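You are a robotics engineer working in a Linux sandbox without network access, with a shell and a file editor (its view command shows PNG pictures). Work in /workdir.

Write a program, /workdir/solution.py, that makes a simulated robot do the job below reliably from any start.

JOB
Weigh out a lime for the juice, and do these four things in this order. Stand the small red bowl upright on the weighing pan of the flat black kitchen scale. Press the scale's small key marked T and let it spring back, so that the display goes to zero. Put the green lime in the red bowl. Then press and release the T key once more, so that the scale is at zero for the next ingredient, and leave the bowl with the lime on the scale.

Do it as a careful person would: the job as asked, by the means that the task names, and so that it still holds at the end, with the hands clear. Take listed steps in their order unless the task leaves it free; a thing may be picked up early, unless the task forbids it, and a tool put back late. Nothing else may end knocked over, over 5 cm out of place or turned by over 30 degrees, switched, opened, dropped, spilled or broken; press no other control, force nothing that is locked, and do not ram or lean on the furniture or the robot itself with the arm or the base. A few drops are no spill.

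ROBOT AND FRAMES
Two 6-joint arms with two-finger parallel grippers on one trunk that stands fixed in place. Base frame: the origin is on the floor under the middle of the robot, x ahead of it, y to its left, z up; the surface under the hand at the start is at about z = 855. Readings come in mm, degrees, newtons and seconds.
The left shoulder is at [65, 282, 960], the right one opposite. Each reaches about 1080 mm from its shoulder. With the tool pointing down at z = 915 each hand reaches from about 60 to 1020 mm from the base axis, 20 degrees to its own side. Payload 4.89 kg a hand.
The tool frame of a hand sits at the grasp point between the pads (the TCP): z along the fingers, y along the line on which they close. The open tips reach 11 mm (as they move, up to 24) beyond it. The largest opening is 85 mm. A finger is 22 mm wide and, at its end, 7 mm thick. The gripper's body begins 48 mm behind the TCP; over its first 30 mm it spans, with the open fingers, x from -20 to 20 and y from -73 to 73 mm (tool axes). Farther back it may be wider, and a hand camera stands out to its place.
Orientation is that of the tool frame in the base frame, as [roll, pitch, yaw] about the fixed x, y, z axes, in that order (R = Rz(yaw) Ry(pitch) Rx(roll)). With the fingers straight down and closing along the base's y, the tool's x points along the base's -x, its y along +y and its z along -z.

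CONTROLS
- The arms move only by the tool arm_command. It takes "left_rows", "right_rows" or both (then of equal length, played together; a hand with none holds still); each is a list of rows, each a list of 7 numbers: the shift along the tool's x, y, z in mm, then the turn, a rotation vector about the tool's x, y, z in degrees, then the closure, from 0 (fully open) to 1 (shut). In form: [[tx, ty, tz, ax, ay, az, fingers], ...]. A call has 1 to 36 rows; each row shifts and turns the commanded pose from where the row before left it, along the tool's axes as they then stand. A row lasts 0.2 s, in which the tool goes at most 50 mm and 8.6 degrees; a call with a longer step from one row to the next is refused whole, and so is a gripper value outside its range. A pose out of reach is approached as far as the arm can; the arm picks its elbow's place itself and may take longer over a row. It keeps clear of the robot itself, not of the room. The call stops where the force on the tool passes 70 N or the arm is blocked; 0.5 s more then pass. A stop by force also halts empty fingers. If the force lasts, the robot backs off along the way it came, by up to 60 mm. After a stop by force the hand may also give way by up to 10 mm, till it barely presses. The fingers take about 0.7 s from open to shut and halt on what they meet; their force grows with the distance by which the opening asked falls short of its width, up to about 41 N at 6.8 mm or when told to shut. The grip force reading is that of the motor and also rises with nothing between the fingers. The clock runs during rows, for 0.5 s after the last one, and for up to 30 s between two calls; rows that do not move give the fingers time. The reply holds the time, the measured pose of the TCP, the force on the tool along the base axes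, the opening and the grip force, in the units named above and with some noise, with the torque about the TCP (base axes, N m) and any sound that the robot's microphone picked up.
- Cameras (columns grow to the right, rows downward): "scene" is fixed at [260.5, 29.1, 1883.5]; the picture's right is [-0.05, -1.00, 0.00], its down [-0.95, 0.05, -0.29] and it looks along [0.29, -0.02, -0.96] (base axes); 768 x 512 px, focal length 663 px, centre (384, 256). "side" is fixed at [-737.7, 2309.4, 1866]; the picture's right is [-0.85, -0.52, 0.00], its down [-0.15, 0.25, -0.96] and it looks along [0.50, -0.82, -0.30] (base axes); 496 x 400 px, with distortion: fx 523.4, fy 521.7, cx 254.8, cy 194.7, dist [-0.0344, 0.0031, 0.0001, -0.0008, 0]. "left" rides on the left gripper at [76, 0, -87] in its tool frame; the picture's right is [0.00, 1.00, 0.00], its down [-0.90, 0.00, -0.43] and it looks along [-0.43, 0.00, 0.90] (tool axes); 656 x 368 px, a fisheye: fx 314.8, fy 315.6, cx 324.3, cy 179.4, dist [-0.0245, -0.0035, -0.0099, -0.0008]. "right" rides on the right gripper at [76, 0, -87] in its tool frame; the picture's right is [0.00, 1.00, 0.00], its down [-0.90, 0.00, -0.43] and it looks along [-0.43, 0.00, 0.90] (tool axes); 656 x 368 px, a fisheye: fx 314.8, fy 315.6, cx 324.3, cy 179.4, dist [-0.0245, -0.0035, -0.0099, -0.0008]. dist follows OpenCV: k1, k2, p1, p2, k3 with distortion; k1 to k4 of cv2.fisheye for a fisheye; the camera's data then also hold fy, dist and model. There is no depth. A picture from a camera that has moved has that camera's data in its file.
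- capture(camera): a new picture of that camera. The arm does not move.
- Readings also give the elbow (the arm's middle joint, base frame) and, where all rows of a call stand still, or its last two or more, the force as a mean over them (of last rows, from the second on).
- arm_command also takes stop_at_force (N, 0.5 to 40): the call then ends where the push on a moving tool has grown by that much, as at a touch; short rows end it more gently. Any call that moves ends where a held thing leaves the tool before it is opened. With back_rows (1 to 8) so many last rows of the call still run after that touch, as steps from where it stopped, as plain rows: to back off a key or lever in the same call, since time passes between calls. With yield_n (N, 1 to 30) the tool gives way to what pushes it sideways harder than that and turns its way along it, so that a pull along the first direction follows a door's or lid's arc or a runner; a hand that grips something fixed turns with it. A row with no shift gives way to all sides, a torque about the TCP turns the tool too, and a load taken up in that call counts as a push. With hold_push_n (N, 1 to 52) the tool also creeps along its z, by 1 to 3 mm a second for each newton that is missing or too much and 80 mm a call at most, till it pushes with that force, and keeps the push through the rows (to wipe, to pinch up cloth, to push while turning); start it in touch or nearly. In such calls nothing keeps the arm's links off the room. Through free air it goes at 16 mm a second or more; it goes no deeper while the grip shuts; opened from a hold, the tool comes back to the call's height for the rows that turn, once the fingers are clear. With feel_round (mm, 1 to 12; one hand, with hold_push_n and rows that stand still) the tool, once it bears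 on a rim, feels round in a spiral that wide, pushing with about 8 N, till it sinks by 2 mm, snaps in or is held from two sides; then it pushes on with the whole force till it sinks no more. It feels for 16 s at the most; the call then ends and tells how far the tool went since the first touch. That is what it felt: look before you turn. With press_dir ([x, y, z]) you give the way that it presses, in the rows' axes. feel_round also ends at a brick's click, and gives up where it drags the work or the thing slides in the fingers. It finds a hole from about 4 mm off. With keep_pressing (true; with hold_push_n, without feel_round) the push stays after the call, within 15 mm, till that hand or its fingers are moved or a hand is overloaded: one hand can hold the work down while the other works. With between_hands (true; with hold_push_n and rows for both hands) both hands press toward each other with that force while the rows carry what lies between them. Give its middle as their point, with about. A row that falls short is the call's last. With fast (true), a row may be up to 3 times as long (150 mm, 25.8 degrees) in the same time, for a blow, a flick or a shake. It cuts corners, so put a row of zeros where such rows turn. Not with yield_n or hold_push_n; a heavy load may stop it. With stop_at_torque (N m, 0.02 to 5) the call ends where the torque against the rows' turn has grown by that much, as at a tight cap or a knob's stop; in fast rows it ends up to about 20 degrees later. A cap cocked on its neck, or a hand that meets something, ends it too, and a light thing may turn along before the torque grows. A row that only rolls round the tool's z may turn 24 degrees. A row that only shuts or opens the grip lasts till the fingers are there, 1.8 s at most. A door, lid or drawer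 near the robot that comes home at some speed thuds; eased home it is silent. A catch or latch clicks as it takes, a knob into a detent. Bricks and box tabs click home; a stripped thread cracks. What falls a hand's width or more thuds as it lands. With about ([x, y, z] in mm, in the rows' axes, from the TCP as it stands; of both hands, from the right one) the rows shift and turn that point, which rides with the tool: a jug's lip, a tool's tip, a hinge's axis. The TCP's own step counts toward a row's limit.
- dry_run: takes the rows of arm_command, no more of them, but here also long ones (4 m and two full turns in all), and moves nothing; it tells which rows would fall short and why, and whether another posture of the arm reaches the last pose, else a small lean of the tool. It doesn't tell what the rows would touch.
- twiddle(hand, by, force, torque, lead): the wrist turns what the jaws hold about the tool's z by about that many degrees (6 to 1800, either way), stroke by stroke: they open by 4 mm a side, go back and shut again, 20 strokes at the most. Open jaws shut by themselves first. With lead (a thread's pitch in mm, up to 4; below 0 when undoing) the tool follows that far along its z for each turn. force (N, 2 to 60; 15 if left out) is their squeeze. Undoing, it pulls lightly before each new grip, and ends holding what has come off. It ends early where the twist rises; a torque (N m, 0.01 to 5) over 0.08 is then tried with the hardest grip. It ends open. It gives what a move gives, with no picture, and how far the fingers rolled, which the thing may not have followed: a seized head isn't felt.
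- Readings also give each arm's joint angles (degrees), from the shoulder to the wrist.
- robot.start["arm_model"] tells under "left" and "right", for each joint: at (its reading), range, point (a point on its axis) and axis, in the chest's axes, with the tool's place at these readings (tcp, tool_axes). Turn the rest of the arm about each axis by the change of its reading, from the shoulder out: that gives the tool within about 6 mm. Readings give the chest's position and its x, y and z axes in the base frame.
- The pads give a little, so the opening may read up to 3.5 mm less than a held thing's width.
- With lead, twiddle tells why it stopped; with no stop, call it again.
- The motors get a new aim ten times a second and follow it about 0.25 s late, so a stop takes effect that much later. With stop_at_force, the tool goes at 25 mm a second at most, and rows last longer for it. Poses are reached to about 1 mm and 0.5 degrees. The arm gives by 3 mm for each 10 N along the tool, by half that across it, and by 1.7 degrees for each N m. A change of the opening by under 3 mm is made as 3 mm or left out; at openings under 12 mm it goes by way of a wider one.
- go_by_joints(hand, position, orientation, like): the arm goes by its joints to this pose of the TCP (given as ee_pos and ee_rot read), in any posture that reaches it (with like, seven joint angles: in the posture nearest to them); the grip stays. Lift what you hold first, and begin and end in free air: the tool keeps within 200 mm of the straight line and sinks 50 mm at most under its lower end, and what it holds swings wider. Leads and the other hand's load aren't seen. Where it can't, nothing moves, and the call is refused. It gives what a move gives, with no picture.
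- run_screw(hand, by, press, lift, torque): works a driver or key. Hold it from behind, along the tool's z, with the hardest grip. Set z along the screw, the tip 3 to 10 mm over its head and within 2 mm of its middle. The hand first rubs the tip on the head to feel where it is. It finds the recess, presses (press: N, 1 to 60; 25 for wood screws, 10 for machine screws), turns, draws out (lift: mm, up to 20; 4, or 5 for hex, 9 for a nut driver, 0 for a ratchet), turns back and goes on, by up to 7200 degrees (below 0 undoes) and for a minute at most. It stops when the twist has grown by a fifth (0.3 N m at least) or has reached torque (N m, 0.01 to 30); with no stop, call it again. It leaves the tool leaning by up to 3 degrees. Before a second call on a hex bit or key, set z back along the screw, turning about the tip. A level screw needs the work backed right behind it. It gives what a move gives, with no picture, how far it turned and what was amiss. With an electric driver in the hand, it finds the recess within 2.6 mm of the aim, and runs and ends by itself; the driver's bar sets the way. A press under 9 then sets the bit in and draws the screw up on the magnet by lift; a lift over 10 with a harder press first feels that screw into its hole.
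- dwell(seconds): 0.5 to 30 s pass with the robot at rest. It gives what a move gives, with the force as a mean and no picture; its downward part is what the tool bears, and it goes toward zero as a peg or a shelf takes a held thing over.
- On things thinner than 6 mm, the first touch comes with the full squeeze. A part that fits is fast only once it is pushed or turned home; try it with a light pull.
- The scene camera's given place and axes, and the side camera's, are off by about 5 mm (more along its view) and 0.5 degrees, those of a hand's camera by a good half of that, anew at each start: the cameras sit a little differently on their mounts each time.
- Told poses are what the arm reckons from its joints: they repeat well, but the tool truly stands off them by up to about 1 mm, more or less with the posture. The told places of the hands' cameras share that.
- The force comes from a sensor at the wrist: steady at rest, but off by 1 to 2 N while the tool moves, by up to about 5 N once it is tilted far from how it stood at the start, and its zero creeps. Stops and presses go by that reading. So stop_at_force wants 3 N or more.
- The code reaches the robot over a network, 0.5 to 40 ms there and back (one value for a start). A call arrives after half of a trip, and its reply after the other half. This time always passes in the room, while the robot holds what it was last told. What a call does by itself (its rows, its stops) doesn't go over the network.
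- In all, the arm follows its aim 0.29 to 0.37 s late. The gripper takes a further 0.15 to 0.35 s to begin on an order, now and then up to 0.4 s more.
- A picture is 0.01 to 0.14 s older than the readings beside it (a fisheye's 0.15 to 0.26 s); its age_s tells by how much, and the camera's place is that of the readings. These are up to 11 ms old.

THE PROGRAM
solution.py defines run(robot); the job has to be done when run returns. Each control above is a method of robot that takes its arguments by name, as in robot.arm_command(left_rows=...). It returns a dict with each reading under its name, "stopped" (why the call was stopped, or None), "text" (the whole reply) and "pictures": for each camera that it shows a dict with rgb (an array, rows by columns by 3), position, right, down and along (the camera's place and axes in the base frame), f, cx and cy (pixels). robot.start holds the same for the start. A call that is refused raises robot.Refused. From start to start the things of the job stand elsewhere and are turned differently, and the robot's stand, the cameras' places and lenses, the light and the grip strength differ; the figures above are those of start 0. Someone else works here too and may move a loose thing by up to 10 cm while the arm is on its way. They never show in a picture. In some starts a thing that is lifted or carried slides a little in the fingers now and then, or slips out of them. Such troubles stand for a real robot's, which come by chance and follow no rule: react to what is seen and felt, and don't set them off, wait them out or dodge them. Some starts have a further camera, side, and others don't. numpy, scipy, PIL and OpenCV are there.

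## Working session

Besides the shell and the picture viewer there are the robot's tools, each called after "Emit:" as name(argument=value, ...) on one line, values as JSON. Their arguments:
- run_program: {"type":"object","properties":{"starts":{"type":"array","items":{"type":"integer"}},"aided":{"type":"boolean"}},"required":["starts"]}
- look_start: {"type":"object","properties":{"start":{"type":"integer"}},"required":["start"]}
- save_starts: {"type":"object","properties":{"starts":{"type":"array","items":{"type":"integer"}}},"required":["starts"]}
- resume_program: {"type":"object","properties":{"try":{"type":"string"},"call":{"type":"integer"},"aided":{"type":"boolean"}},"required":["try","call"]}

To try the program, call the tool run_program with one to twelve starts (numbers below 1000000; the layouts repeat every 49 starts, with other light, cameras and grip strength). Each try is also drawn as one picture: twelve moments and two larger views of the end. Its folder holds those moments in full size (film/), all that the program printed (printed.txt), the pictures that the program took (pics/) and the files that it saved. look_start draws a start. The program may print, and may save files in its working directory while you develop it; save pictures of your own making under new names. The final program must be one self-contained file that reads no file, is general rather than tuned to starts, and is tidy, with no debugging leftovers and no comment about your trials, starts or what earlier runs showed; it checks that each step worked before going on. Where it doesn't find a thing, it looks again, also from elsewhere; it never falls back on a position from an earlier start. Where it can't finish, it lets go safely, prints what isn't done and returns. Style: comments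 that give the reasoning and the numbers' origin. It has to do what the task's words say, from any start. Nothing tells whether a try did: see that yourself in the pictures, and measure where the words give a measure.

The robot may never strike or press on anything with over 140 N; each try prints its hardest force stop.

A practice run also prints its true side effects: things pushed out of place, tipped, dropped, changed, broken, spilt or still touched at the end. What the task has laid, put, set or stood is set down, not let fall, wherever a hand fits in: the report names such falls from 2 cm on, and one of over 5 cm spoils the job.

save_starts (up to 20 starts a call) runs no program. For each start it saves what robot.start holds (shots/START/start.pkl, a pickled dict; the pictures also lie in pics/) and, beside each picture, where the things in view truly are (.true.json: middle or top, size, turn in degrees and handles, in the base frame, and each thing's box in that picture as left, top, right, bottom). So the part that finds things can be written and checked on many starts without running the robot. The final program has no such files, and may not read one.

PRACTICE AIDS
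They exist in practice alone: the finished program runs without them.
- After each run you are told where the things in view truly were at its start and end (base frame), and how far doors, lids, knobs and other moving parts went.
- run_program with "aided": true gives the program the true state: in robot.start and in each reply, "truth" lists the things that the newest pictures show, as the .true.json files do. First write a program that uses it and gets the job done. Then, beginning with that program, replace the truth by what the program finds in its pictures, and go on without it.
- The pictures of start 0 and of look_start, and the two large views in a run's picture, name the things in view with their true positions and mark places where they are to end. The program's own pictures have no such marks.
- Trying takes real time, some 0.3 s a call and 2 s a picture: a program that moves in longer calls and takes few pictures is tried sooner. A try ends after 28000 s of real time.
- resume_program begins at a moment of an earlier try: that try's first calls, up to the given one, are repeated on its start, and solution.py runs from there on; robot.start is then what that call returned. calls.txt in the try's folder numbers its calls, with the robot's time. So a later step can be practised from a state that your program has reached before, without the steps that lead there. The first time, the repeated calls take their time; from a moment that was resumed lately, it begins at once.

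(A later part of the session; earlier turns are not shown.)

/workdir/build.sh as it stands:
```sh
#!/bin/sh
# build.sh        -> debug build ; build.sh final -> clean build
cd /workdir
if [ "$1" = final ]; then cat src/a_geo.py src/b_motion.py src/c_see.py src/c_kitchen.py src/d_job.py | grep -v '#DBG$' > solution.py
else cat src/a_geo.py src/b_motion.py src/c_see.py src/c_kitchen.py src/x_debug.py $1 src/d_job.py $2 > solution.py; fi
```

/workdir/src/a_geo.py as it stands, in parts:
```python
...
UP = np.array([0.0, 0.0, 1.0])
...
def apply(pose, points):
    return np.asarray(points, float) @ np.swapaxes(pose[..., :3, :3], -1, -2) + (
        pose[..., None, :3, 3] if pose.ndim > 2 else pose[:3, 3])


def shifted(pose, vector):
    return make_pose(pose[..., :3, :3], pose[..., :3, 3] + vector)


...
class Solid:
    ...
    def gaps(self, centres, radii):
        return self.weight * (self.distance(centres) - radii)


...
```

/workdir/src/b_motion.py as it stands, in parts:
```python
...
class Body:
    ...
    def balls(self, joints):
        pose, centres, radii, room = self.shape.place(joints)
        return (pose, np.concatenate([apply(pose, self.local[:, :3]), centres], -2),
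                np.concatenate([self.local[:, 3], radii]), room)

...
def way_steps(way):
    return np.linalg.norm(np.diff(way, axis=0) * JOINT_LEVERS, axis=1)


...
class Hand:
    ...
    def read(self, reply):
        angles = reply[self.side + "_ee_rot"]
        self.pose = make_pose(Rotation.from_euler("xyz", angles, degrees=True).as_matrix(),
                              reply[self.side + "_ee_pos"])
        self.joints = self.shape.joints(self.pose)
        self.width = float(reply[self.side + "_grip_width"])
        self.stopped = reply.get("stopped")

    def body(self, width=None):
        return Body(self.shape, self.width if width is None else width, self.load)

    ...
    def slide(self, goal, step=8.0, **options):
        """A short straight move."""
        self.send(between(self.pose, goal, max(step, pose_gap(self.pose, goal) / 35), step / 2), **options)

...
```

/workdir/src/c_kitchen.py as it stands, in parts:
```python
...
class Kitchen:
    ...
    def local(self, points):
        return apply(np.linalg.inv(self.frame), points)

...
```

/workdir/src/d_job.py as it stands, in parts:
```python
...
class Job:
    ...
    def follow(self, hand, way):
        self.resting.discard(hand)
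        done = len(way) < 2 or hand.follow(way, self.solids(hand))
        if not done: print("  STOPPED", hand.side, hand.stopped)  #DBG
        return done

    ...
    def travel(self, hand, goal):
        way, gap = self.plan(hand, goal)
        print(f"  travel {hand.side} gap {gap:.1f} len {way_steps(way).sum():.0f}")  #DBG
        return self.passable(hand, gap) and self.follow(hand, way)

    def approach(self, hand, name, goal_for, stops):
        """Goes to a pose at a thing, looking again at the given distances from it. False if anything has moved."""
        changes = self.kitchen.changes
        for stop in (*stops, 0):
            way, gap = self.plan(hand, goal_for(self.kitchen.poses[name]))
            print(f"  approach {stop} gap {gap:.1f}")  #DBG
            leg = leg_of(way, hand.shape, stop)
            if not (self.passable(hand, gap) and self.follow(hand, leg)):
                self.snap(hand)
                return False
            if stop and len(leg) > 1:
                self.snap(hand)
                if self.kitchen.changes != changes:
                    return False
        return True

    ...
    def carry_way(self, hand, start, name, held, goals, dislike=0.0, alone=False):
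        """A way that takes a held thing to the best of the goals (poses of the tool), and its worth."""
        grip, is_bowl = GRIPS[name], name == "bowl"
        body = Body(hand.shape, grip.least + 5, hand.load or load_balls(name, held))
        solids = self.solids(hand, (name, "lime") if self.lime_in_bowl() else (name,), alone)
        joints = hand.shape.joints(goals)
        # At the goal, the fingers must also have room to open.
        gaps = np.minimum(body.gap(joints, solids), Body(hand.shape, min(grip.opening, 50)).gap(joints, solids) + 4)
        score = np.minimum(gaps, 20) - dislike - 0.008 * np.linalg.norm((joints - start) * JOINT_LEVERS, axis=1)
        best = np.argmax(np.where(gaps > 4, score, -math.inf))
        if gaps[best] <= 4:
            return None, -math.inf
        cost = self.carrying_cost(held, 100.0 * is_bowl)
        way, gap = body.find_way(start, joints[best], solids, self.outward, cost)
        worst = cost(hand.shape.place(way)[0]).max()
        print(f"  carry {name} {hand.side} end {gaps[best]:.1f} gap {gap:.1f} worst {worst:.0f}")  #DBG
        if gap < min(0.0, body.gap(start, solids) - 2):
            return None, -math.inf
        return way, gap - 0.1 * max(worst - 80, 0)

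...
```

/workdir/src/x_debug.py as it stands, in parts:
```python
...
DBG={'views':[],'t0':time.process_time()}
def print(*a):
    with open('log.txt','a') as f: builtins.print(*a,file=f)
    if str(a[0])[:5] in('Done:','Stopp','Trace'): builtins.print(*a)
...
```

```bash
cd /workdir && sed -n 290,560p src/d_job.py
```

```text
        if name == "bowl" and self.lime_in_bowl():
            hand.held["lime"] = held @ flat_pose(0, 0, 0, 4.0)
        hand.load = [balls for thing, pose in hand.held.items() for balls in load_balls(thing, pose)]
        for thing in hand.held:
            kitchen.forget(thing)
        hand.slide(shifted(hand.pose, 8 * UP), 3.0)
        # A look shortly before the end, and one at the end, tell if the goal has been moved meanwhile.
        for stop in (150, 0, 0, 0, 0, 0):
            changes = kitchen.changes
            way = way_for() if self.holds(hand, name) else None
            if way is None:
                break
            arrived = self.follow(hand, leg_of(way, hand.shape, stop))
            self.snap(hand)
            if arrived and not stop and kitchen.changes == changes:
                break
        self.set_down(hand)
        self.snap(hand)

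    def set_down(self, hand):
        """Lowers what is held till it bears on something, lets go, and draws back."""
        kitchen, name = self.kitchen, next(iter(hand.held))

        def foot(thing):
            # A lime's foot is under its middle, however it is turned.
            pose = hand.pose @ hand.held[thing]
            return apply(pose, LIME_RADIUS * UP) - LIME_RADIUS * UP if thing == "lime" else pose[:3, 3]

        print("  set down: holds", self.holds(hand, name), hand.width)  #DBG
        if self.holds(hand, name):
            height = foot(name)[2] - kitchen.grounded(name, foot(name)[None])[0, 2]
            hand.slide(shifted(hand.pose, -max(height - 9, 0) * UP), 4.0, stop_at_force=4.0)
            if not hand.stopped:
                # The stop comes 0.3 s late: at 5 mm a second, that adds about 5 N.
                hand.slide(shifted(hand.pose, -30 * UP), 1.0, stop_at_force=3.5)
            print("  felt", bool(hand.stopped), "foot", foot(name)[2] - COUNTER_Z)  #DBG
        # In the bowl, the fingers open only as far as the lime needs.
        hand.set_opening(min(GRIPS[name].opening, 50))
        feet = {thing: foot(thing) for thing in hand.held}
        hand.held, hand.load = {}, []
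        back = between(hand.pose, shifted(hand.pose, -40 * hand.pose[:3, 2]), 5.0, 5.0)
        gaps = hand.body().gap_at(np.array([hand.pose, *back]), self.solids(hand, ("bowl",)))
        hand.send([hand.pose, *back[:int(np.cumprod(gaps[1:] > min(gaps[0] - 1, 6)).sum())]])
        for thing, place in feet.items():
            kitchen.expect(thing, make_pose(np.eye(3), kitchen.grounded(thing, place[None])[0]))

    # -- the bowl ------------------------------------------------------------

    def pinches(self, hand):
        """The best rim pinches of different kinds for a hand, as (score, choice), best first."""
        bowl, body, solids = self.kitchen.poses["bowl"], hand.body(GRIPS["bowl"].opening), self.solids(hand, alone=True)

        def rate(choice):
            joints = hand.shape.joints(rim_pinch(bowl, choice)[0])
            gap = hand.shape.place(joints)[3]
            gap[gap > 0] = body.gap(joints[gap > 0], solids)
            return (np.minimum(gap, 15) + 0.2 * np.minimum(gap, 22) + 0.12 * (choice[:, 1] - WALL_SLOPE)
                    - 0.0007 * choice[:, 2] ** 2 + 0.3 * choice[:, 4] - 0.4 * np.abs(joints[:, 4] - np.pi / 2))

        choice = grid(range(0, 360, 8), (33, 41, 49, WALL_SLOPE), range(-56, 57, 8), (-1, 1), (7,))
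        scores, found, random = rate(choice), [], np.random.default_rng(0)
        while len(found) < 4 and scores.max() > -12:
            best = choice[np.argmax(scores)]
            scores[(choice[:, 3] == best[3]) & (np.abs((choice[:, 0] - best[0] + 180) % 360 - 180) < 30)] = -math.inf
            for spread in (1.0, 0.5, 0.25):
                near = np.vstack([best, best + spread * random.normal(size=(120, 5)) * (4, 4, 4, 0, 2)])
                near = np.clip(near, (-999, 31, -56, -1, 5), (999, WALL_SLOPE, 56, 1, 11))
                rating = rate(near)
                best = near[np.argmax(rating)]
            found.append((rating.max(), best))
        return sorted(found, key=lambda pair: -pair[0])

    def bowl_way(self, hand, start, held, alone=False):
        """The way for a held bowl to the pan or else to an open spot, its worth, and whether it ends on the pan."""
        def way_to(spots):
            upright = make_pose(turn(UP, np.arange(0, 360, 10))[:, None], np.asarray(spots)).reshape(-1, 4, 4)
            return self.carry_way(hand, start, "bowl", held, upright @ np.linalg.inv(held), alone=alone)

        way, gap = None, -math.inf
        if "scale" in self.kitchen.stays:
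            way, gap = way_to([apply(self.kitchen.poses["scale"], PAN) + HOVER * UP])
        if gap < 3:
            aside, aside_gap = way_to(self.open_spots("bowl"))
            if aside_gap > gap + 1:
                return aside, aside_gap, False
        return way, gap, True

    def choose_pinch(self):
        """The hand and rim pinch that leave most room, going in and coming out."""
        options = sorted(((score, choice, hand) for hand in self.hands for score, choice in self.pinches(hand)),
                         key=lambda option: -option[0])
        best = None, None, 0.0
        for score, choice, hand in options[:5]:
            tool, held = (part[0] for part in rim_pinch(self.kitchen.poses["bowl"], choice[None]))
            body, solids = hand.body(GRIPS["bowl"].opening), self.solids(hand, alone=True)
            gap = body.gap_at(tool, solids)
            print(f" pinch {hand.side} {choice.round()} score {score:.1f} gap {gap:.1f}")  #DBG
            if gap <= max(best[2], 1):
                continue
            gap = min(gap, body.find_way(hand.joints, hand.shape.joints(tool), solids, self.outward)[1])
            if gap <= max(best[2], 1):
                continue
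            _, out, direct = self.bowl_way(hand, hand.shape.joints(shifted(tool, 8 * UP)), held, alone=True)
            worth = min(gap, out + 2) * (1 if direct else 0.5)
            if worth > best[2]:
                best = hand, choice, worth
            if worth > 8:
                break
        return best[:2]

    def move_bowl(self):
        """One go at the bowl: to the pan if that can be, else out to the open counter for another grip."""
        self.look(self.kitchen.poses["bowl"][:3, 3] + 15 * UP, dip=35, distance=330, without=("bowl", "lime"))
        if self.missing() or self.bowl_on_pan():
            return
        hand, choice = self.choose_pinch()
        if hand is None:
            raise GiveUp("there is no room to grip the bowl")
        self.rest(self.other(hand))
        hand.set_opening(GRIPS["bowl"].opening)
        if self.approach(hand, "bowl", lambda bowl: rim_pinch(bowl, choice[None])[0][0], (220, 120, 45)):
            held = rim_pinch(self.kitchen.poses["bowl"], choice[None])[1][0]
            self.carry(hand, "bowl", held, lambda: self.bowl_way(hand, hand.joints, held)[0])

    # -- the key and the lime ------------------------------------------------

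    def best_of(self, rots, tips, width, without, cost):
        """The hand and tool pose with most room among those that put the finger tips at a point."""
        poses = make_pose(rots, tips - tip_reach(width) * rots[:, :, 2])
        options = []
        for hand in self.hands:
            joints = hand.shape.joints(poses)
            gaps = hand.body(width).gap(joints, self.solids(hand, without, alone=True))
            score = (np.minimum(gaps, 14) + 0.3 * np.minimum(gaps, 30) - cost - 1000 * (gaps < 3)
                     - 0.003 * np.linalg.norm((joints - hand.joints) * JOINT_LEVERS, axis=1))
            options.append((score.max(), hand, int(np.argmax(score))))
        score, hand, index = max(options, key=lambda option: option[0])
        print(f" best {hand.side} {score:.1f}")  #DBG
        return (hand, poses[index]) if score > -500 else (None, None)

    def press_key(self):
        choice = grid(range(-90, 91, 30), (0, 10, 20), range(-90, 91, 30))
        rots = tool_rotation(self.facing + choice[:, 0], choice[:, 1], choice[:, 2])
        hand, pose = self.best_of(rots, apply(self.kitchen.poses["scale"], KEY), 0, ("scale",),
                                  0.6 * choice[:, 1] + 0.05 * np.abs(choice[:, 0] - choice[:, 2]))
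        if hand is None:
            raise GiveUp("there is no room to press the T key")
        self.rest(self.other(hand))
        hand.set_opening(0)

        def above_key(scale):
            return make_pose(pose[:3, :3], apply(scale, KEY) + 8 * UP - tip_reach(0) * pose[:3, 2])

        if self.approach(hand, "scale", above_key, (50,)):
            # The key bottoms out at a few newtons; where that didn't zero the scale, a little more is tried.
            stage = "lime" if self.lime_in_bowl() else "bowl"
            force = min(7.0 + 3.0 * self.goes["press with " + stage], 16.0)
            self.goes["press with " + stage] += 1
            top = hand.pose
            hand.slide(shifted(top, -17 * UP), 1.0, stop_at_force=force)
            print("  pressed", bool(hand.stopped), hand.pose[2, 3] - top[2, 3] + 8)  #DBG
            if hand.stopped:
                self.tared = stage
            hand.slide(shifted(top, 20 * UP), 8.0)

    def move_lime(self):
        """One go at the lime: into the bowl, or back to the counter if the bowl has left the pan meanwhile."""
        kitchen, grip = self.kitchen, GRIPS["lime"]
        self.look(kitchen.poses["lime"][:3, 3] + LIME_RADIUS * UP, dip=55, distance=300, without=("lime",))
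        if self.missing() or not self.bowl_on_pan() or self.lime_in_bowl():
            return
        choice = grid(range(-90, 91, 30), (0, 12, 24, 36), range(-180, 180, 15))
        rots = tool_rotation(self.facing + choice[:, 0], choice[:, 1], choice[:, 2])
        dislike = 0.15 * choice[:, 1] + 40 * np.abs(rots[:, 2, 1])
        # Closed on the lime, the tips are 11 mm past its middle: deeper, they would meet the bowl's wall.
        past = 11.0 - tip_reach(39) + tip_reach(grip.opening)
        foot = kitchen.poses["lime"][:3, 3].copy()
        hand, pose = self.best_of(rots, foot + LIME_RADIUS * UP + past * rots[:, :, 2], grip.opening, ("lime",), dislike)
        if hand is None:
            raise GiveUp("there is no room to grip the lime")
        self.rest(self.other(hand))
        hand.set_opening(grip.opening)
        if not self.approach(hand, "lime", lambda lime: shifted(pose, lime[:3, 3] - foot), (60,)):
            return
        held = np.linalg.inv(hand.pose) @ kitchen.poses["lime"]
        middle = apply(held, LIME_RADIUS * UP)

        def way_for():
            spots = [kitchen.poses["bowl"][:3, 3] + (4 + HOVER) * UP] if self.bowl_on_pan() else self.open_spots("lime")[:1]
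            goals = make_pose(rots, spots[0] + LIME_RADIUS * UP - rots @ middle)
            return self.carry_way(hand, hand.joints, "lime", held, goals, dislike)[0]

        self.carry(hand, "lime", held, way_for)

    # -- the order of things -------------------------------------------------

    def missing(self):
        return [name for name in ("scale", "bowl", "lime") if name not in self.kitchen.stays]

    def bowl_on_pan(self):
        """The pan reaches 70 mm from its middle and the bowl's foot 24: 30 mm off leaves a good margin."""
        poses = self.kitchen.poses
        return ("bowl" in poses and "scale" in poses
                and np.abs(apply(np.linalg.inv(poses["scale"]), poses["bowl"][:3, 3]) - PAN)[:2].max() < 30)

    def lime_in_bowl(self):
        poses = self.kitchen.poses
        return "bowl" in poses and "lime" in poses and np.hypot(*(poses["lime"] - poses["bowl"])[:2, 3]) < 35

    def next_step(self):
        """What has to be done next, judged afresh from what was last seen; None when the job is done."""
        missing = self.missing()
        if "scale" in missing or "bowl" in missing:
            return f"find the {missing[0]}", lambda: self.find(missing[0])
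        if not self.bowl_on_pan():
            return "stand the bowl on the pan", self.move_bowl
        if missing:
            return "find the lime", lambda: self.find("lime")
        if not self.inspected:
            return "see the scale", self.inspect
        stage = "lime" if self.lime_in_bowl() else "bowl"
        if self.tared != stage or not self.kitchen.zero:
            return f"zero the scale with the {stage} on it", self.press_key
        return None if stage == "lime" else ("put the lime in the bowl", self.move_lime)

    def work(self):
        self.survey()
        while True:
            step = self.next_step()
            if step is None:
                return
            what, action = step
            print("STEP", what)  #DBG
            self.goes[what] += 1
            if self.goes[what] > 10 and action != self.inspect or self.goes["poor picture"] > 9:
                raise GiveUp(f"many goes to {what} have failed")
            self.inspected = False
            action()

    def undone(self):
        steps = ["stand the bowl on the pan", "zero the scale", "put the lime in the bowl", "zero the scale again"]
        if self.kitchen is None or not self.bowl_on_pan():
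            return steps
        return steps[3:] if self.lime_in_bowl() else steps[2:] if self.tared and self.kitchen.zero else steps[1:]


def run(robot):
    debug_start(robot)  #DBG
    job = Job(robot)
    try:
        job.work()
        print("Done: the bowl with the lime is on the scale, and the display reads 0 g.")
    except (GiveUp, robot.Refused) as reason:
        for hand in job.hands:
            if hand.held:
                job.set_down(hand)
        print(f"Stopped: {reason}. Not done: {'; '.join(job.undone())}.")
    except Exception:  #DBG
        import traceback; print(traceback.format_exc())  #DBG
    debug_end(job)  #DBG
```

```bash
cd /workdir && ls runs/016_start0 runs/016_start0/film; cat runs/016_start0/log.txt | cut -c1-220; cat runs/016_start0/printed.txt | tail
```

```text
runs/016_start0:
calls.txt
film
film.png
log.txt
pics
printed.txt
solution.py
views2.pkl

runs/016_start0/film:
00_0s.png
01_13s.png
02_33s.png
03_50s.png
04_64s.png
05_75s.png
06_94s.png
07_106s.png
08_119s.png
09_134s.png
10_160s.png
11_172s.png
frame [500.  -0.] -0.0
   see 1 l BL64,435 BO177,640 BR191,554 HO73,710 JU98,894 LI-23,115 SC-20,0 Z None ch 0 c 1
   see 1 r BL62,435 bo176,639 br190,553 ho73,709 ju98,893 LI-26,114 SC-23,-9 Z True ch 1 c 1
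   see 1 l BL62,435 BO175,639 BR190,553 HO72,709 JU98,893 LI-26,114 sc-23,-9 Z None ch 1 c 1
   see 1 r BL63,435 bo175,639 br190,553 ho72,709 ju97,893 LI-26,114 SC-22,-9 Z None ch 1 c 1
 look left cost 6
  travel left gap 16.0 len 459
   see 2 l BL63,435 BO175,639 br191,553 HO72,709 ju97,893 LI-25,114 SC-22,-9 Z None ch 1 c 1
 look right cost 3
  travel right gap 16.0 len 109
   see 3 r BL63,435 bo175,639 br191,553 ho72,709 ju97,893 LI-25,114 SC-22,-9 Z None ch 1 c 1
 look left cost 8
  travel left gap 52.4 len 741
   see 4 l BL63,435 BO175,639 BR191,553 HO72,709 JU97,893 li-25,114 sc-22,-9 Z None ch 1 c 1
STEP stand the bowl on the pan
 look left cost 18
  travel left gap 16.0 len 379
   see 5 l BL64,435 BO176,639 BR192,553 HO72,710 JU97,893 li-25,113 sc-22,-9 Z None ch 1 c 1
 pinch left [220.  62.  11.   1.   9.] score 21.7 gap 20.0
  carry bowl left end 28.0 gap 14.5 worst 41
  travel right gap 16.0 len 546
  approach 220 gap 18.4
   see 6 l bl64,434 bo176,639 br192,553 HO72,709 JU97,892 li-25,113 sc-22,-10 Z None ch 1 c 1
  approach 120 gap 18.0
   see 7 l bl64,434 BO175,638 br191,553 HO72,709 ju97,892 li-25,113 sc-22,-10 Z None ch 1 c 1
  approach 45 gap 18.3
   see 8 l bl64,434 BO175,639 BR190,553 ho72,709 ju97,892 li-25,113 sc-22,-10 Z None ch 1 c 1
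  approach 0 gap 20.2
  gripped bowl 3.8
  carry bowl left end 28.0 gap 13.8 worst 48
   see 9 l bl64,434 br190,553 ho72,709 ju97,892 LI-24,113 sc-21,-8 Z None ch 1 c 2
  carry bowl left end 28.0 gap 21.2 worst 4
   see 10 l bl64,434 br190,553 ho72,709 ju97,892 li-24,112 SC-22,-9 Z True ch 1 c 2
  set down: holds True 2.9
  felt True foot 24.726482790988257
   see 11 l bl64,434 BO0,-11 br190,553 ho72,709 ju97,892 li-24,112 SC-22,-10 Z False ch 1 c 1
STEP see the scale
 look left cost 8
  travel left gap 16.0 len 364
   see 12 l BL64,434 BO-1,-11 br190,553 ho72,709 ju97,892 LI-24,112 SC-22,-10 Z False ch 1 c 1
STEP zero the scale with the bowl on it
 best left 21.6
  approach 50 gap 19.0
   see 13 l bl64,434 bo-1,-11 br190,553 ho72,709 ju97,892 LI-24,112 SC-22,-10 Z False ch 1 c 1
  approach 0 gap 19.0
  pressed True -1.099999999999909
STEP see the scale
 look left cost 8
  travel left gap -9.6 len 437
   see 14 l BL65,434 BO-1,-11 br190,553 ho72,709 ju97,892 LI-24,112 SC-22,-11 Z True ch 1 c 1
STEP put the lime in the bowl
 look left cost 7
  travel left gap 16.0 len 194
   see 15 l BL65,434 BO-1,-11 br190,553 ho72,709 ju97,892 LI-24,112 SC-22,-11 Z True ch 1 c 2
 best left 22.4
  approach 60 gap 12.3
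   see 16 l bl65,434 BO-1,-11 br190,553 ho72,709 ju97,892 LI-24,112 SC-22,-11 Z None ch 1 c 2
  approach 0 gap 11.8
  gripped lime 34.9
  carry lime left end 29.7 gap 19.7 worst 7
   see 17 l bl65,434 BO-1,-11 br190,553 ho72,709 ju97,892 sc-22,-11 Z None ch 1 c 2
  carry lime left end 29.7 gap 20.7 worst 7
   see 18 l bl65,434 BO-1,-11 br190,553 ho72,709 ju97,892 SC-21,-11 Z None ch 1 c 2
  set down: holds True 34.9
  felt True foot 24.37148985649094
   see 19 l bl65,434 BO-1,-11 br190,553 ho72,709 ju97,892 LI-17,0 SC-21,-11 Z None ch 2 c 2
STEP see the scale
 look left cost 7
  travel left gap 23.0 len 304
   see 20 l BL65,435 BO-1,-10 br190,553 ho71,709 ju97,892 LI-17,0 SC-21,-11 Z False ch 2 c 1
STEP zero the scale with the lime on it
 best right 21.6
  travel left gap 16.0 len 945
  approach 50 gap 19.0
   see 21 r BL65,434 bo-1,-10 br190,553 ho71,709 ju97,892 li-17,0 SC-21,-11 Z None ch 2 c 1
  approach 0 gap 19.0
  pressed True -2.400000000000091
STEP see the scale
 look right cost 6
  travel right gap 29.3 len 176
   see 22 r BL65,435 BO-1,-10 br190,553 ho71,709 ju97,892 LI-17,0 SC-21,-11 Z True ch 2 c 1
Done: the bowl with the lime is on the scale, and the display reads 0 g.
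cpu 20 {'stand the bowl on the pan': 1, 'see the scale': 4, 'poor picture': 0, 'zero the scale with the bowl on it': 1, 'press with bowl': 1, 'put the lime in the bowl': 1, 'zero the scale with the lime on it': 1, 'press
Done: the bowl with the lime is on the scale, and the display reads 0 g.
```

View /workdir/runs/016_start0/film.png

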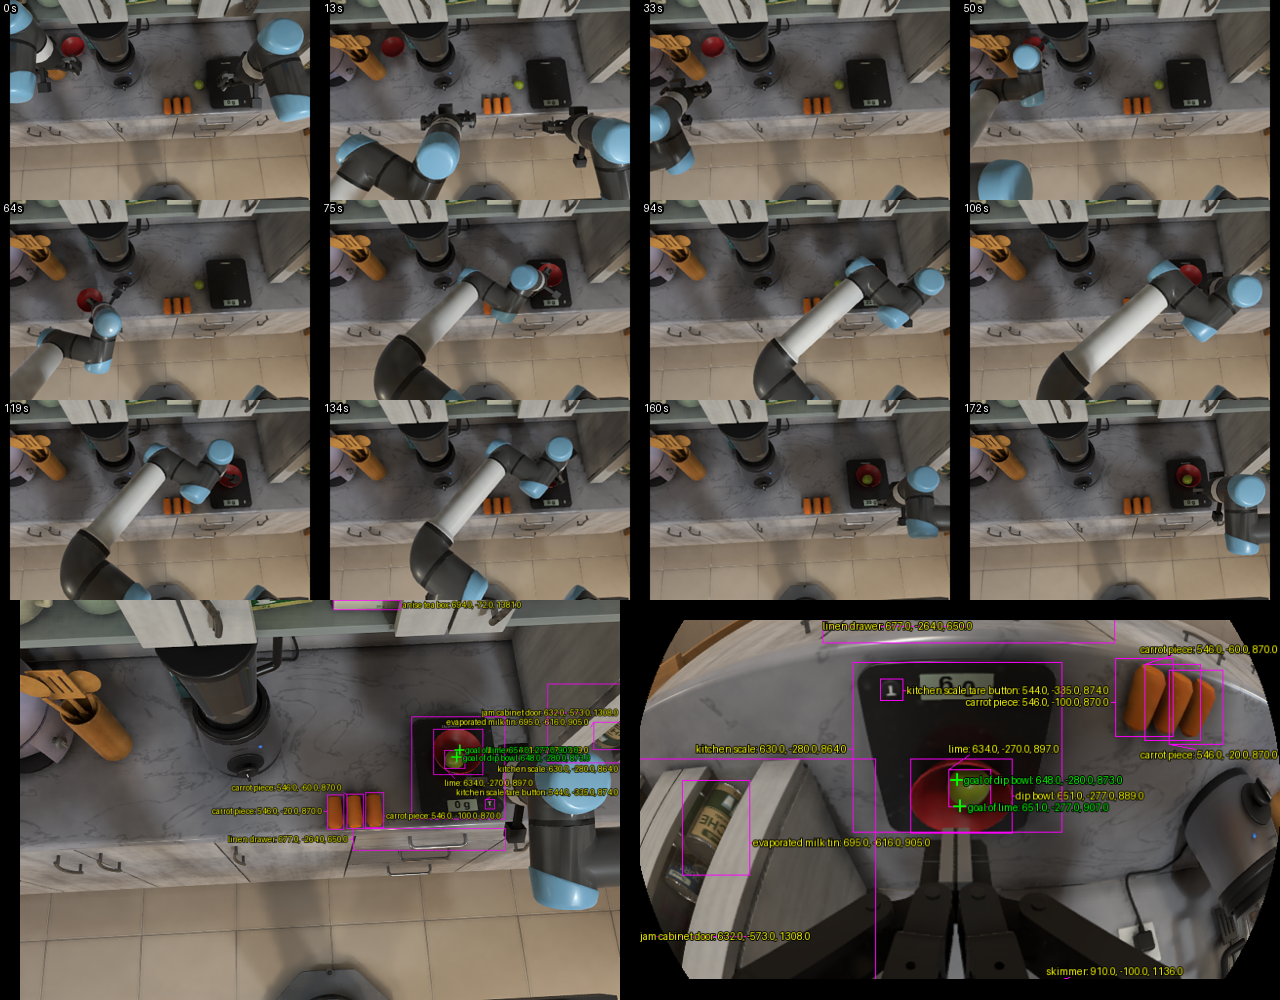

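```bash
cd /workdir && sed -n 250,292p src/c_see.py; cat runs/016_start0/calls.txt | cut -c1-200 | sed -n 40,75p
```

```text
            change = np.linalg.norm(ndimage.gaussian_filter1d(rgb, 1.5, order=1), axis=0)
            peak = 1 + np.argmax((change * near * (fall > 0))[:, 1:-1], 1)
            before, top, after = np.take_along_axis(change, peak[:, None] + [-1, 0, 1], 1).T
            good = (fall.max(1) > 0.3) & (top >= np.maximum(before, after))
            offset = ticks[peak] + step * (after - before) / (2 * (2 * top - before - after) + 1e-6)
            found.append(np.column_stack([points, normals, offset])[good])
    return np.vstack(found)


def display_is_zero(scale, view, screens):
    """Whether the display reads "0 g"; None if the view doesn't show it well enough.

    The text is centred. A lone digit stands 3 to 14 mm left of the middle, a longer number reaches
    out to 20 mm, and only a 0 has strokes on both sides with none across between them.
    """
    points = apply(scale, DISPLAY + grid(np.arange(5, -2.1, -0.5), np.arange(26, -2.1, -0.5), (0,))).reshape(15, 57, 3)
    light, usable = view.sample(points, "g", "open")
    sight = view.eye - points[7, 28]
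    if usable.min() < 0.9 or sight @ sight > 420 * sight[2] or view.hidden(points[::7, ::7], screens).any():
        return None
    ink = 1 - light / ndimage.grey_closing(light.max(0), 21)
    strokes = min(ink[:, 24:31].mean(0).max(), ink[:, 39:46].mean(0).max())
    return bool(strokes > 0.15 and max(ink[:, 12:19].max(), ink[2:-2, 33:38].max(0).min()) < 0.6 * strokes)


# ---------------------------------------------------------------------------
# Making the sightings agree
# ---------------------------------------------------------------------------

# How far a camera may sit off its told place: mm along its axes, then radians about them.
CAMERA_PLAY = np.array([2.0, 2.0, 4.0, *np.radians([0.25] * 3)])


class Sighting:
    """A thing's outline in one view: points of the thing, and the planes of sight on which they were seen."""

    def __init__(self, name, pose, view, screens, reach):
        points, normals, offsets = np.hsplit(measure(name, pose, view, screens, reach), [3, 6])
        rays = unit(points + offsets * normals - view.eye)
        self.hand, self.told, self.points = view.hand, view.told, apply(np.linalg.inv(pose), points)
        self.planes = unit(normals - rays * (normals * rays).sum(-1, keepdims=True)) @ view.pose[:3, :3]
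        # An edge is good to about a pixel, the arm's pose and a thing's sizes to about a millimetre.
        self.noise = np.hypot(np.linalg.norm(points - view.eye, axis=1) / view.lens["f"], 1.0)
40 76.1 s arm_command
41 77.9 s arm_command
42 79.6 s arm_command
43 82.1 s arm_command
44 83.1 s dwell
45 83.1 s capture
46 86.8 s arm_command
47 87.8 s dwell
48 87.8 s capture
49 90.0 s arm_command
50 92.8 s arm_command
51 93.8 s dwell
52 93.8 s capture
53 95.8 s arm_command
54 99.4 s arm_command
55 100.9 s arm_command
56 103.7 s arm_command
57 106.0 s arm_command
58 107.0 s dwell
59 107.0 s capture
60 109.7 s arm_command
61 110.7 s dwell
62 110.7 s capture
63 113.0 s arm_command
64 116.9 s arm_command
65 117.9 s dwell
66 118.0 s capture
67 119.2 s arm_command
68 122.1 s arm_command
69 124.7 s arm_command
70 126.0 s arm_command
71 127.7 s dwell
72 127.7 s capture
73 132.5 s arm_command
74 133.5 s dwell
75 133.5 s capture
```

```bash
cd /workdir && cat >> src/x_debug.py <<'EOF'
def debug_why(job,hand,way,solids=None,body=None):
    solids=solids or job.solids(hand); body=body or hand.body()
    way=np.atleast_2d(way)
    pose,c,r,room=body.balls(way); K=np.linalg.inv(DBG.get('K',job.kitchen.frame))
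    g=[s.gaps(c,r) for s in solids]; k=int(np.argmin([x.min() for x in g])); i,b=np.unravel_index(np.argmin(g[k]),g[k].shape)
    if room.min()<g[k].min():
        i=int(np.argmin(room)); return 'room %.0f at %d/%d joints %s'%(room.min(),i,len(way),np.degrees(way[i]).round())
    s=solids[k]; n=len(body.local)
    return '%s#%d %.0f at %d/%d ball %s K%s'%(type(s).__name__,k,g[k].min(),i,len(way),('hand%s'%body.local[b,:3].round() if b<n else 'arm%d'%(b-n)),apply(K,c[i,b]).round())
def debug_tip(job,hand): return apply(np.linalg.inv(DBG.get('K',job.kitchen.frame)),hand.pose[:3,3]).round(1)
EOF
python3 - <<'EOF'
import re
p='/workdir/src/d_job.py'; s=open(p).read()
s=s.replace('''len {way_steps(way).sum():.0f}")  #DBG''','''len {way_steps(way).sum():.0f}", debug_why(self, hand, way) if gap < 8 else "")  #DBG''')
s=s.replace('''print(f"  approach {stop} gap {gap:.1f}")  #DBG''','''print(f"  approach {stop} gap {gap:.1f}", debug_why(self, hand, way) if gap < 8 else "")  #DBG''')
s=s.replace('''worst {worst:.0f}")  #DBG''','''worst {worst:.0f}", debug_why(self, hand, way, solids, body) if gap < 8 else "")  #DBG''')
s=s.replace('''hand.side, hand.stopped)  #DBG''','''hand.side, hand.stopped, debug_tip(self, hand), debug_why(self, hand, hand.joints))  #DBG''')
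s=s.replace('''            hand.slide(shifted(top, 20 * UP), 8.0)
''','''            hand.slide(shifted(top, 20 * UP), 8.0)
            print("  after press", debug_tip(self, hand), hand.width, debug_why(self, hand, hand.joints))  #DBG
''')
open(p,'w').write(s)
EOF
./build.sh && python3 -c "import solution"
```

```text
(no output)
```

Emit:
run_program(starts=[111,136,122,137])

```text
start 111: the program ran to its end; ended at 217 s after 127 calls; force stops 0; side effects: none; picture: runs/017_start111/film.png
truly, at the start (base frame, mm): dip bowl middle [935.0, 362.0, 871.0], turned 12.0 degrees; kitchen scale pan top [698.0, -330.0, 873.0], turned -90.0 degrees; kitchen scale tare button middle [594.0, -385.0, 874.0], slid to -0.0 (shut 0.0, open 2.0); lime middle [667.0, -147.0, 876.0], turned 89.0 degrees; blender jar middle [773.0, 93.0, 1126.0], turned -70.0 degrees; blender lid middle [765.0, 115.0, 1244.0], turned -70.0 degrees; carrot piece middle [596.0, -150.0, 870.0], turned -90.0 degrees; kitchen scale middle [680.0, -330.0, 864.0], turned -90.0 degrees; blender dial middle [667.0, 98.0, 930.0], turned to 0.0 degrees (shut 0.0, open 90.0); carrot piece middle [596.0, -110.0, 870.0], turned -90.0 degrees; carrot piece middle [596.0, -70.0, 870.0], turned -90.0 degrees; wooden turner middle [770.0, 390.0, 1012.0], turned -90.0 degrees; wooden spoon middle [781.0, 372.0, 1000.0], turned -85.0 degrees; wooden spoon middle [758.0, 407.0, 1016.0], turned -90.0 degrees; blender base middle [765.0, 115.0, 947.0], turned -80.0 degrees; mug middle [743.0, 310.0, 1391.0], turned -115.0 degrees
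truly, at the end (base frame, mm): dip bowl middle [697.0, -328.0, 889.0], turned -60.0 degrees; kitchen scale pan top [698.0, -330.0, 873.0], turned -90.0 degrees; kitchen scale tare button middle [594.0, -385.0, 874.0], slid to -0.0 (shut 0.0, open 2.0); lime middle [687.0, -312.0, 897.0], turned 25.0 degrees; kitchen scale middle [680.0, -330.0, 864.0], turned -90.0 degrees; carrot piece middle [596.0, -150.0, 870.0], turned -90.0 degrees; carrot piece middle [596.0, -110.0, 870.0], turned -90.0 degrees; evaporated milk tin middle [744.0, -564.0, 905.0], turned -80.0 degrees; carrot piece middle [596.0, -70.0, 870.0], turned -90.0 degrees; jam jar middle [744.0, -563.0, 1227.0], turned -123.0 degrees; chilli jar middle [746.0, -308.0, 1388.0], turned -97.0 degrees; evaporated milk tin middle [859.0, -565.0, 905.0], turned -89.0 degrees; cumin jar middle [750.0, -240.0, 1388.0], turned -142.0 degrees; evaporated milk tin middle [745.0, -666.0, 905.0], turned -154.0 degrees; jam cabinet door middle [682.0, -622.0, 1308.0], turned to 0.0 degrees (shut 0.0, open 92.0); skimmer middle [961.0, -150.0, 1136.0], turned -90.0 degrees
truly, parts that move: kitchen scale tare button slides from 0 (shut) to 2 (open) mm: -0 at the start, -0 to 1.6 on the way, -0 at the end; blender dial turns from 0 (shut) to 90 (open) degrees: 0 at the start, 0 to 0 on the way, 0 at the end; juicer dial turns from 0 (shut) to 60 (open) degrees: 0 at the start, 0 to 0 on the way, 0 at the end; jam cabinet door turns from 0 (shut) to 92 (open) degrees: 0 at the start, 0 to 0 on the way, 0 at the end; linen drawer slides from 0 (shut) to 300 (open) mm: 0 at the start, 0 to 0 on the way, 0 at the end; tin cabinet door turns from 0 (shut) to 92 (open) degrees: 0 at the start, 0 to 0 on the way, 0 at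 the end
Done: the bowl with the lime is on the scale, and the display reads 0 g.

start 136: the program ran to its end; ended at 163 s after 94 calls; force stops 0; side effects: none; picture: runs/017_start136/film.png
truly, at the start (base frame, mm): dip bowl middle [937.0, 356.0, 871.0], turned -1.0 degrees; kitchen scale pan top [698.0, -330.0, 873.0], turned -90.0 degrees; kitchen scale tare button middle [594.0, -385.0, 874.0], slid to -0.0 (shut 0.0, open 2.0); lime middle [691.0, -151.0, 876.0], turned -20.0 degrees; carrot piece middle [596.0, -150.0, 870.0], turned -90.0 degrees; carrot piece middle [596.0, -110.0, 870.0], turned -90.0 degrees; kitchen scale middle [680.0, -330.0, 864.0], turned -90.0 degrees; carrot piece middle [596.0, -70.0, 870.0], turned -90.0 degrees; plate cabinet door middle [682.0, 824.0, 1308.0], turned to 0.0 degrees (shut 0.0, open 92.0); cumin jar middle [750.0, -240.0, 1388.0], turned -142.0 degrees; blender dial middle [668.0, 98.0, 930.0], turned to 0.0 degrees (shut 0.0, open 90.0); anise tea box middle [744.0, -122.0, 1381.0], turned -92.0 degrees; sweets packet middle [796.0, 574.0, 1234.0], turned -80.0 degrees; wooden spoon middle [758.0, 407.0, 1016.0], turned -90.0 degrees; mug middle [759.0, 634.0, 1401.0], turned 35.0 degrees; mug middle [737.0, 504.0, 1389.0], turned -140.0 degrees
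truly, at the end (base frame, mm): dip bowl middle [696.0, -327.0, 889.0], turned -70.0 degrees; kitchen scale pan top [698.0, -330.0, 873.0], turned -90.0 degrees; kitchen scale tare button middle [594.0, -385.0, 874.0], slid to -0.0 (shut 0.0, open 2.0); lime middle [684.0, -315.0, 898.0], turned -108.0 degrees; kitchen scale middle [680.0, -330.0, 864.0], turned -90.0 degrees; carrot piece middle [596.0, -150.0, 870.0], turned -90.0 degrees; carrot piece middle [596.0, -110.0, 870.0], turned -90.0 degrees; carrot piece middle [596.0, -70.0, 870.0], turned -90.0 degrees; cumin jar middle [750.0, -240.0, 1388.0], turned -142.0 degrees; oregano jar middle [742.0, -434.0, 1388.0], turned -130.0 degrees; chilli jar middle [816.0, -305.0, 1388.0], turned -120.0 degrees; skimmer middle [960.0, -150.0, 1136.0], turned -90.0 degrees; jam cabinet door middle [682.0, -623.0, 1308.0], turned to 0.0 degrees (shut 0.0, open 92.0); turmeric jar middle [825.0, -370.0, 1388.0], turned -32.0 degrees; evaporated milk tin middle [745.0, -666.0, 905.0], turned -154.0 degrees; caramel jar middle [744.0, -668.0, 1220.0], turned -108.0 degrees
truly, parts that move: kitchen scale tare button slides from 0 (shut) to 2 (open) mm: -0 at the start, -0 to 1.5 on the way, -0 at the end; plate cabinet door turns from 0 (shut) to 92 (open) degrees: 0 at the start, 0 to 0 on the way, 0 at the end; blender dial turns from 0 (shut) to 90 (open) degrees: 0 at the start, 0 to 0 on the way, 0 at the end; juicer dial turns from 0 (shut) to 60 (open) degrees: 0 at the start, 0 to 0 on the way, 0 at the end; jam cabinet door turns from 0 (shut) to 92 (open) degrees: 0 at the start, 0 to 0 on the way, 0 at the end; linen drawer slides from 0 (shut) to 300 (open) mm: 0 at the start, 0 to 0 on the way, 0 at the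 end; tin cabinet door turns from 0 (shut) to 92 (open) degrees: 0 at the start, 0 to 0 on the way, 0 at the end
Done: the bowl with the lime is on the scale, and the display reads 0 g.

start 122: the program ran to its end; ended at 255 s after 114 calls; force stops 0; side effects: none; picture: runs/017_start122/film.png
truly, at the start (base frame, mm): dip bowl middle [355.0, 922.0, 871.0], turned -65.0 degrees; kitchen scale pan top [691.0, 296.0, 873.0], turned -45.0 degrees; kitchen scale tare button middle [657.0, 183.0, 874.0], slid to -0.0 (shut 0.0, open 2.0); lime middle [532.0, 417.0, 876.0], turned 139.0 degrees; blender jar middle [445.0, 648.0, 1126.0], turned -25.0 degrees; blender lid middle [424.0, 658.0, 1244.0], turned -25.0 degrees; blender dial middle [367.0, 577.0, 930.0], turned to 0.0 degrees (shut 0.0, open 90.0); carrot piece middle [435.0, 407.0, 870.0], turned -45.0 degrees; herb tea box middle [481.0, 582.0, 1381.0], turned -38.0 degrees; carrot piece middle [464.0, 379.0, 870.0], turned -45.0 degrees; anise tea box middle [577.0, 476.0, 1381.0], turned -47.0 degrees; blender base middle [424.0, 658.0, 947.0], turned -35.0 degrees; carrot piece middle [492.0, 351.0, 870.0], turned -45.0 degrees; herb tea box middle [543.0, 645.0, 1381.0], turned -50.0 degrees; mug middle [353.0, 709.0, 1389.0], turned -80.0 degrees; anise tea box middle [644.0, 540.0, 1381.0], turned -47.0 degrees
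truly, at the end (base frame, mm): dip bowl middle [692.0, 297.0, 889.0], turned -169.0 degrees; kitchen scale pan top [691.0, 296.0, 873.0], turned -45.0 degrees; kitchen scale tare button middle [657.0, 183.0, 874.0], slid to -0.0 (shut 0.0, open 2.0); lime middle [704.0, 311.0, 898.0], turned 126.0 degrees; kitchen scale middle [679.0, 283.0, 864.0], turned -45.0 degrees; carrot piece middle [492.0, 351.0, 870.0], turned -45.0 degrees; carrot piece middle [464.0, 379.0, 870.0], turned -45.0 degrees; evaporated milk tin middle [890.0, 163.0, 905.0], turned -35.0 degrees; carrot piece middle [435.0, 407.0, 870.0], turned -45.0 degrees; chilli jar middle [710.0, 346.0, 1388.0], turned -52.0 degrees; turmeric jar middle [755.0, 308.0, 1388.0], turned -7.0 degrees; oregano jar middle [797.0, 254.0, 1388.0], turned -85.0 degrees; evaporated milk tin middle [963.0, 92.0, 905.0], turned -109.0 degrees; jam cabinet door middle [887.0, 78.0, 1308.0], turned to 0.0 degrees (shut 0.0, open 92.0); skimmer middle [750.0, 609.0, 1136.0], turned -45.0 degrees; linen drawer middle [700.0, 328.0, 650.0], slid to 0.0 (shut 0.0, open 300.0)
truly, parts that move: kitchen scale tare button slides from 0 (shut) to 2 (open) mm: -0 at the start, -0 to 1.6 on the way, -0 at the end; blender dial turns from 0 (shut) to 90 (open) degrees: 0 at the start, 0 to 0 on the way, 0 at the end; jam cabinet door turns from 0 (shut) to 92 (open) degrees: 0 at the start, 0 to 0 on the way, 0 at the end; spice cabinet door turns from 0 (shut) to 92 (open) degrees: 0 at the start, 0 to 0 on the way, 0 at the end; tin cabinet door turns from 0 (shut) to 92 (open) degrees: 0 at the start, 0 to 0 on the way, 0 at the end; juicer dial turns from 0 (shut) to 60 (open) degrees: 0 at the start, 0 to 0 on the way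, 0 at the end; linen drawer slides from 0 (shut) to 300 (open) mm: 0 at the start, 0 to 0 on the way, 0 at the end
Done: the bowl with the lime is on the scale, and the display reads 0 g.

start 137: the program ran to its end; ended at 285 s after 155 calls; force stops 0; side effects: none; picture: runs/017_start137/film.png
truly, at the start (base frame, mm): dip bowl middle [880.0, -357.0, 871.0], turned -135.0 degrees; kitchen scale pan top [296.0, -691.0, 873.0], turned -135.0 degrees; kitchen scale tare button middle [183.0, -657.0, 874.0], slid to -0.0 (shut 0.0, open 2.0); lime middle [516.0, -510.0, 876.0], turned -42.0 degrees; carrot piece middle [407.0, -436.0, 870.0], turned -135.0 degrees; carrot piece middle [379.0, -464.0, 870.0], turned -135.0 degrees; carrot piece middle [351.0, -492.0, 870.0], turned -135.0 degrees; blender dial middle [577.0, -367.0, 930.0], turned to 0.0 degrees (shut 0.0, open 90.0); blender jar middle [648.0, -445.0, 1126.0], turned -115.0 degrees; blender lid middle [658.0, -424.0, 1244.0], turned -115.0 degrees; anise tea box middle [476.0, -577.0, 1381.0], turned -137.0 degrees; blender base middle [658.0, -424.0, 947.0], turned -125.0 degrees; herb tea box middle [582.0, -481.0, 1381.0], turned -128.0 degrees; wooden spoon middle [860.0, -213.0, 1016.0], turned -134.0 degrees; cumin jar middle [396.0, -664.0, 1388.0], turned 173.0 degrees; wooden turner middle [856.0, -233.0, 1012.0], turned -135.0 degrees
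truly, at the end (base frame, mm): dip bowl middle [298.0, -692.0, 889.0], turned 70.0 degrees; kitchen scale pan top [296.0, -691.0, 873.0], turned -135.0 degrees; kitchen scale tare button middle [183.0, -657.0, 874.0], slid to -0.0 (shut 0.0, open 2.0); lime middle [299.0, -692.0, 899.0], turned -87.0 degrees; kitchen scale middle [283.0, -679.0, 864.0], turned -135.0 degrees; carrot piece middle [351.0, -492.0, 870.0], turned -135.0 degrees; carrot piece middle [379.0, -464.0, 870.0], turned -135.0 degrees; carrot piece middle [407.0, -436.0, 870.0], turned -135.0 degrees; cumin jar middle [396.0, -664.0, 1388.0], turned 173.0 degrees; oregano jar middle [254.0, -797.0, 1388.0], turned -175.0 degrees; skimmer middle [609.0, -750.0, 1136.0], turned -135.0 degrees; jam cabinet door middle [78.0, -887.0, 1308.0], turned to 0.0 degrees (shut 0.0, open 92.0); evaporated milk tin middle [92.0, -963.0, 905.0], turned 161.0 degrees; anise tea box middle [476.0, -577.0, 1381.0], turned -137.0 degrees; linen drawer middle [328.0, -700.0, 650.0], slid to 0.0 (shut 0.0, open 300.0); balloon whisk middle [665.0, -693.0, 1150.0], turned -135.0 degrees
truly, parts that move: kitchen scale tare button slides from 0 (shut) to 2 (open) mm: -0 at the start, -0 to 1.6 on the way, -0 at the end; blender dial turns from 0 (shut) to 90 (open) degrees: 0 at the start, 0 to 0 on the way, 0 at the end; juicer dial turns from 0 (shut) to 60 (open) degrees: 0 at the start, 0 to 0 on the way, 0 at the end; linen drawer slides from 0 (shut) to 300 (open) mm: 0 at the start, 0 to 0 on the way, 0 at the end; jam cabinet door turns from 0 (shut) to 92 (open) degrees: 0 at the start, 0 to 0 on the way, 0 at the end
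Done: the bowl with the lime is on the scale, and the display reads 0 g.
```

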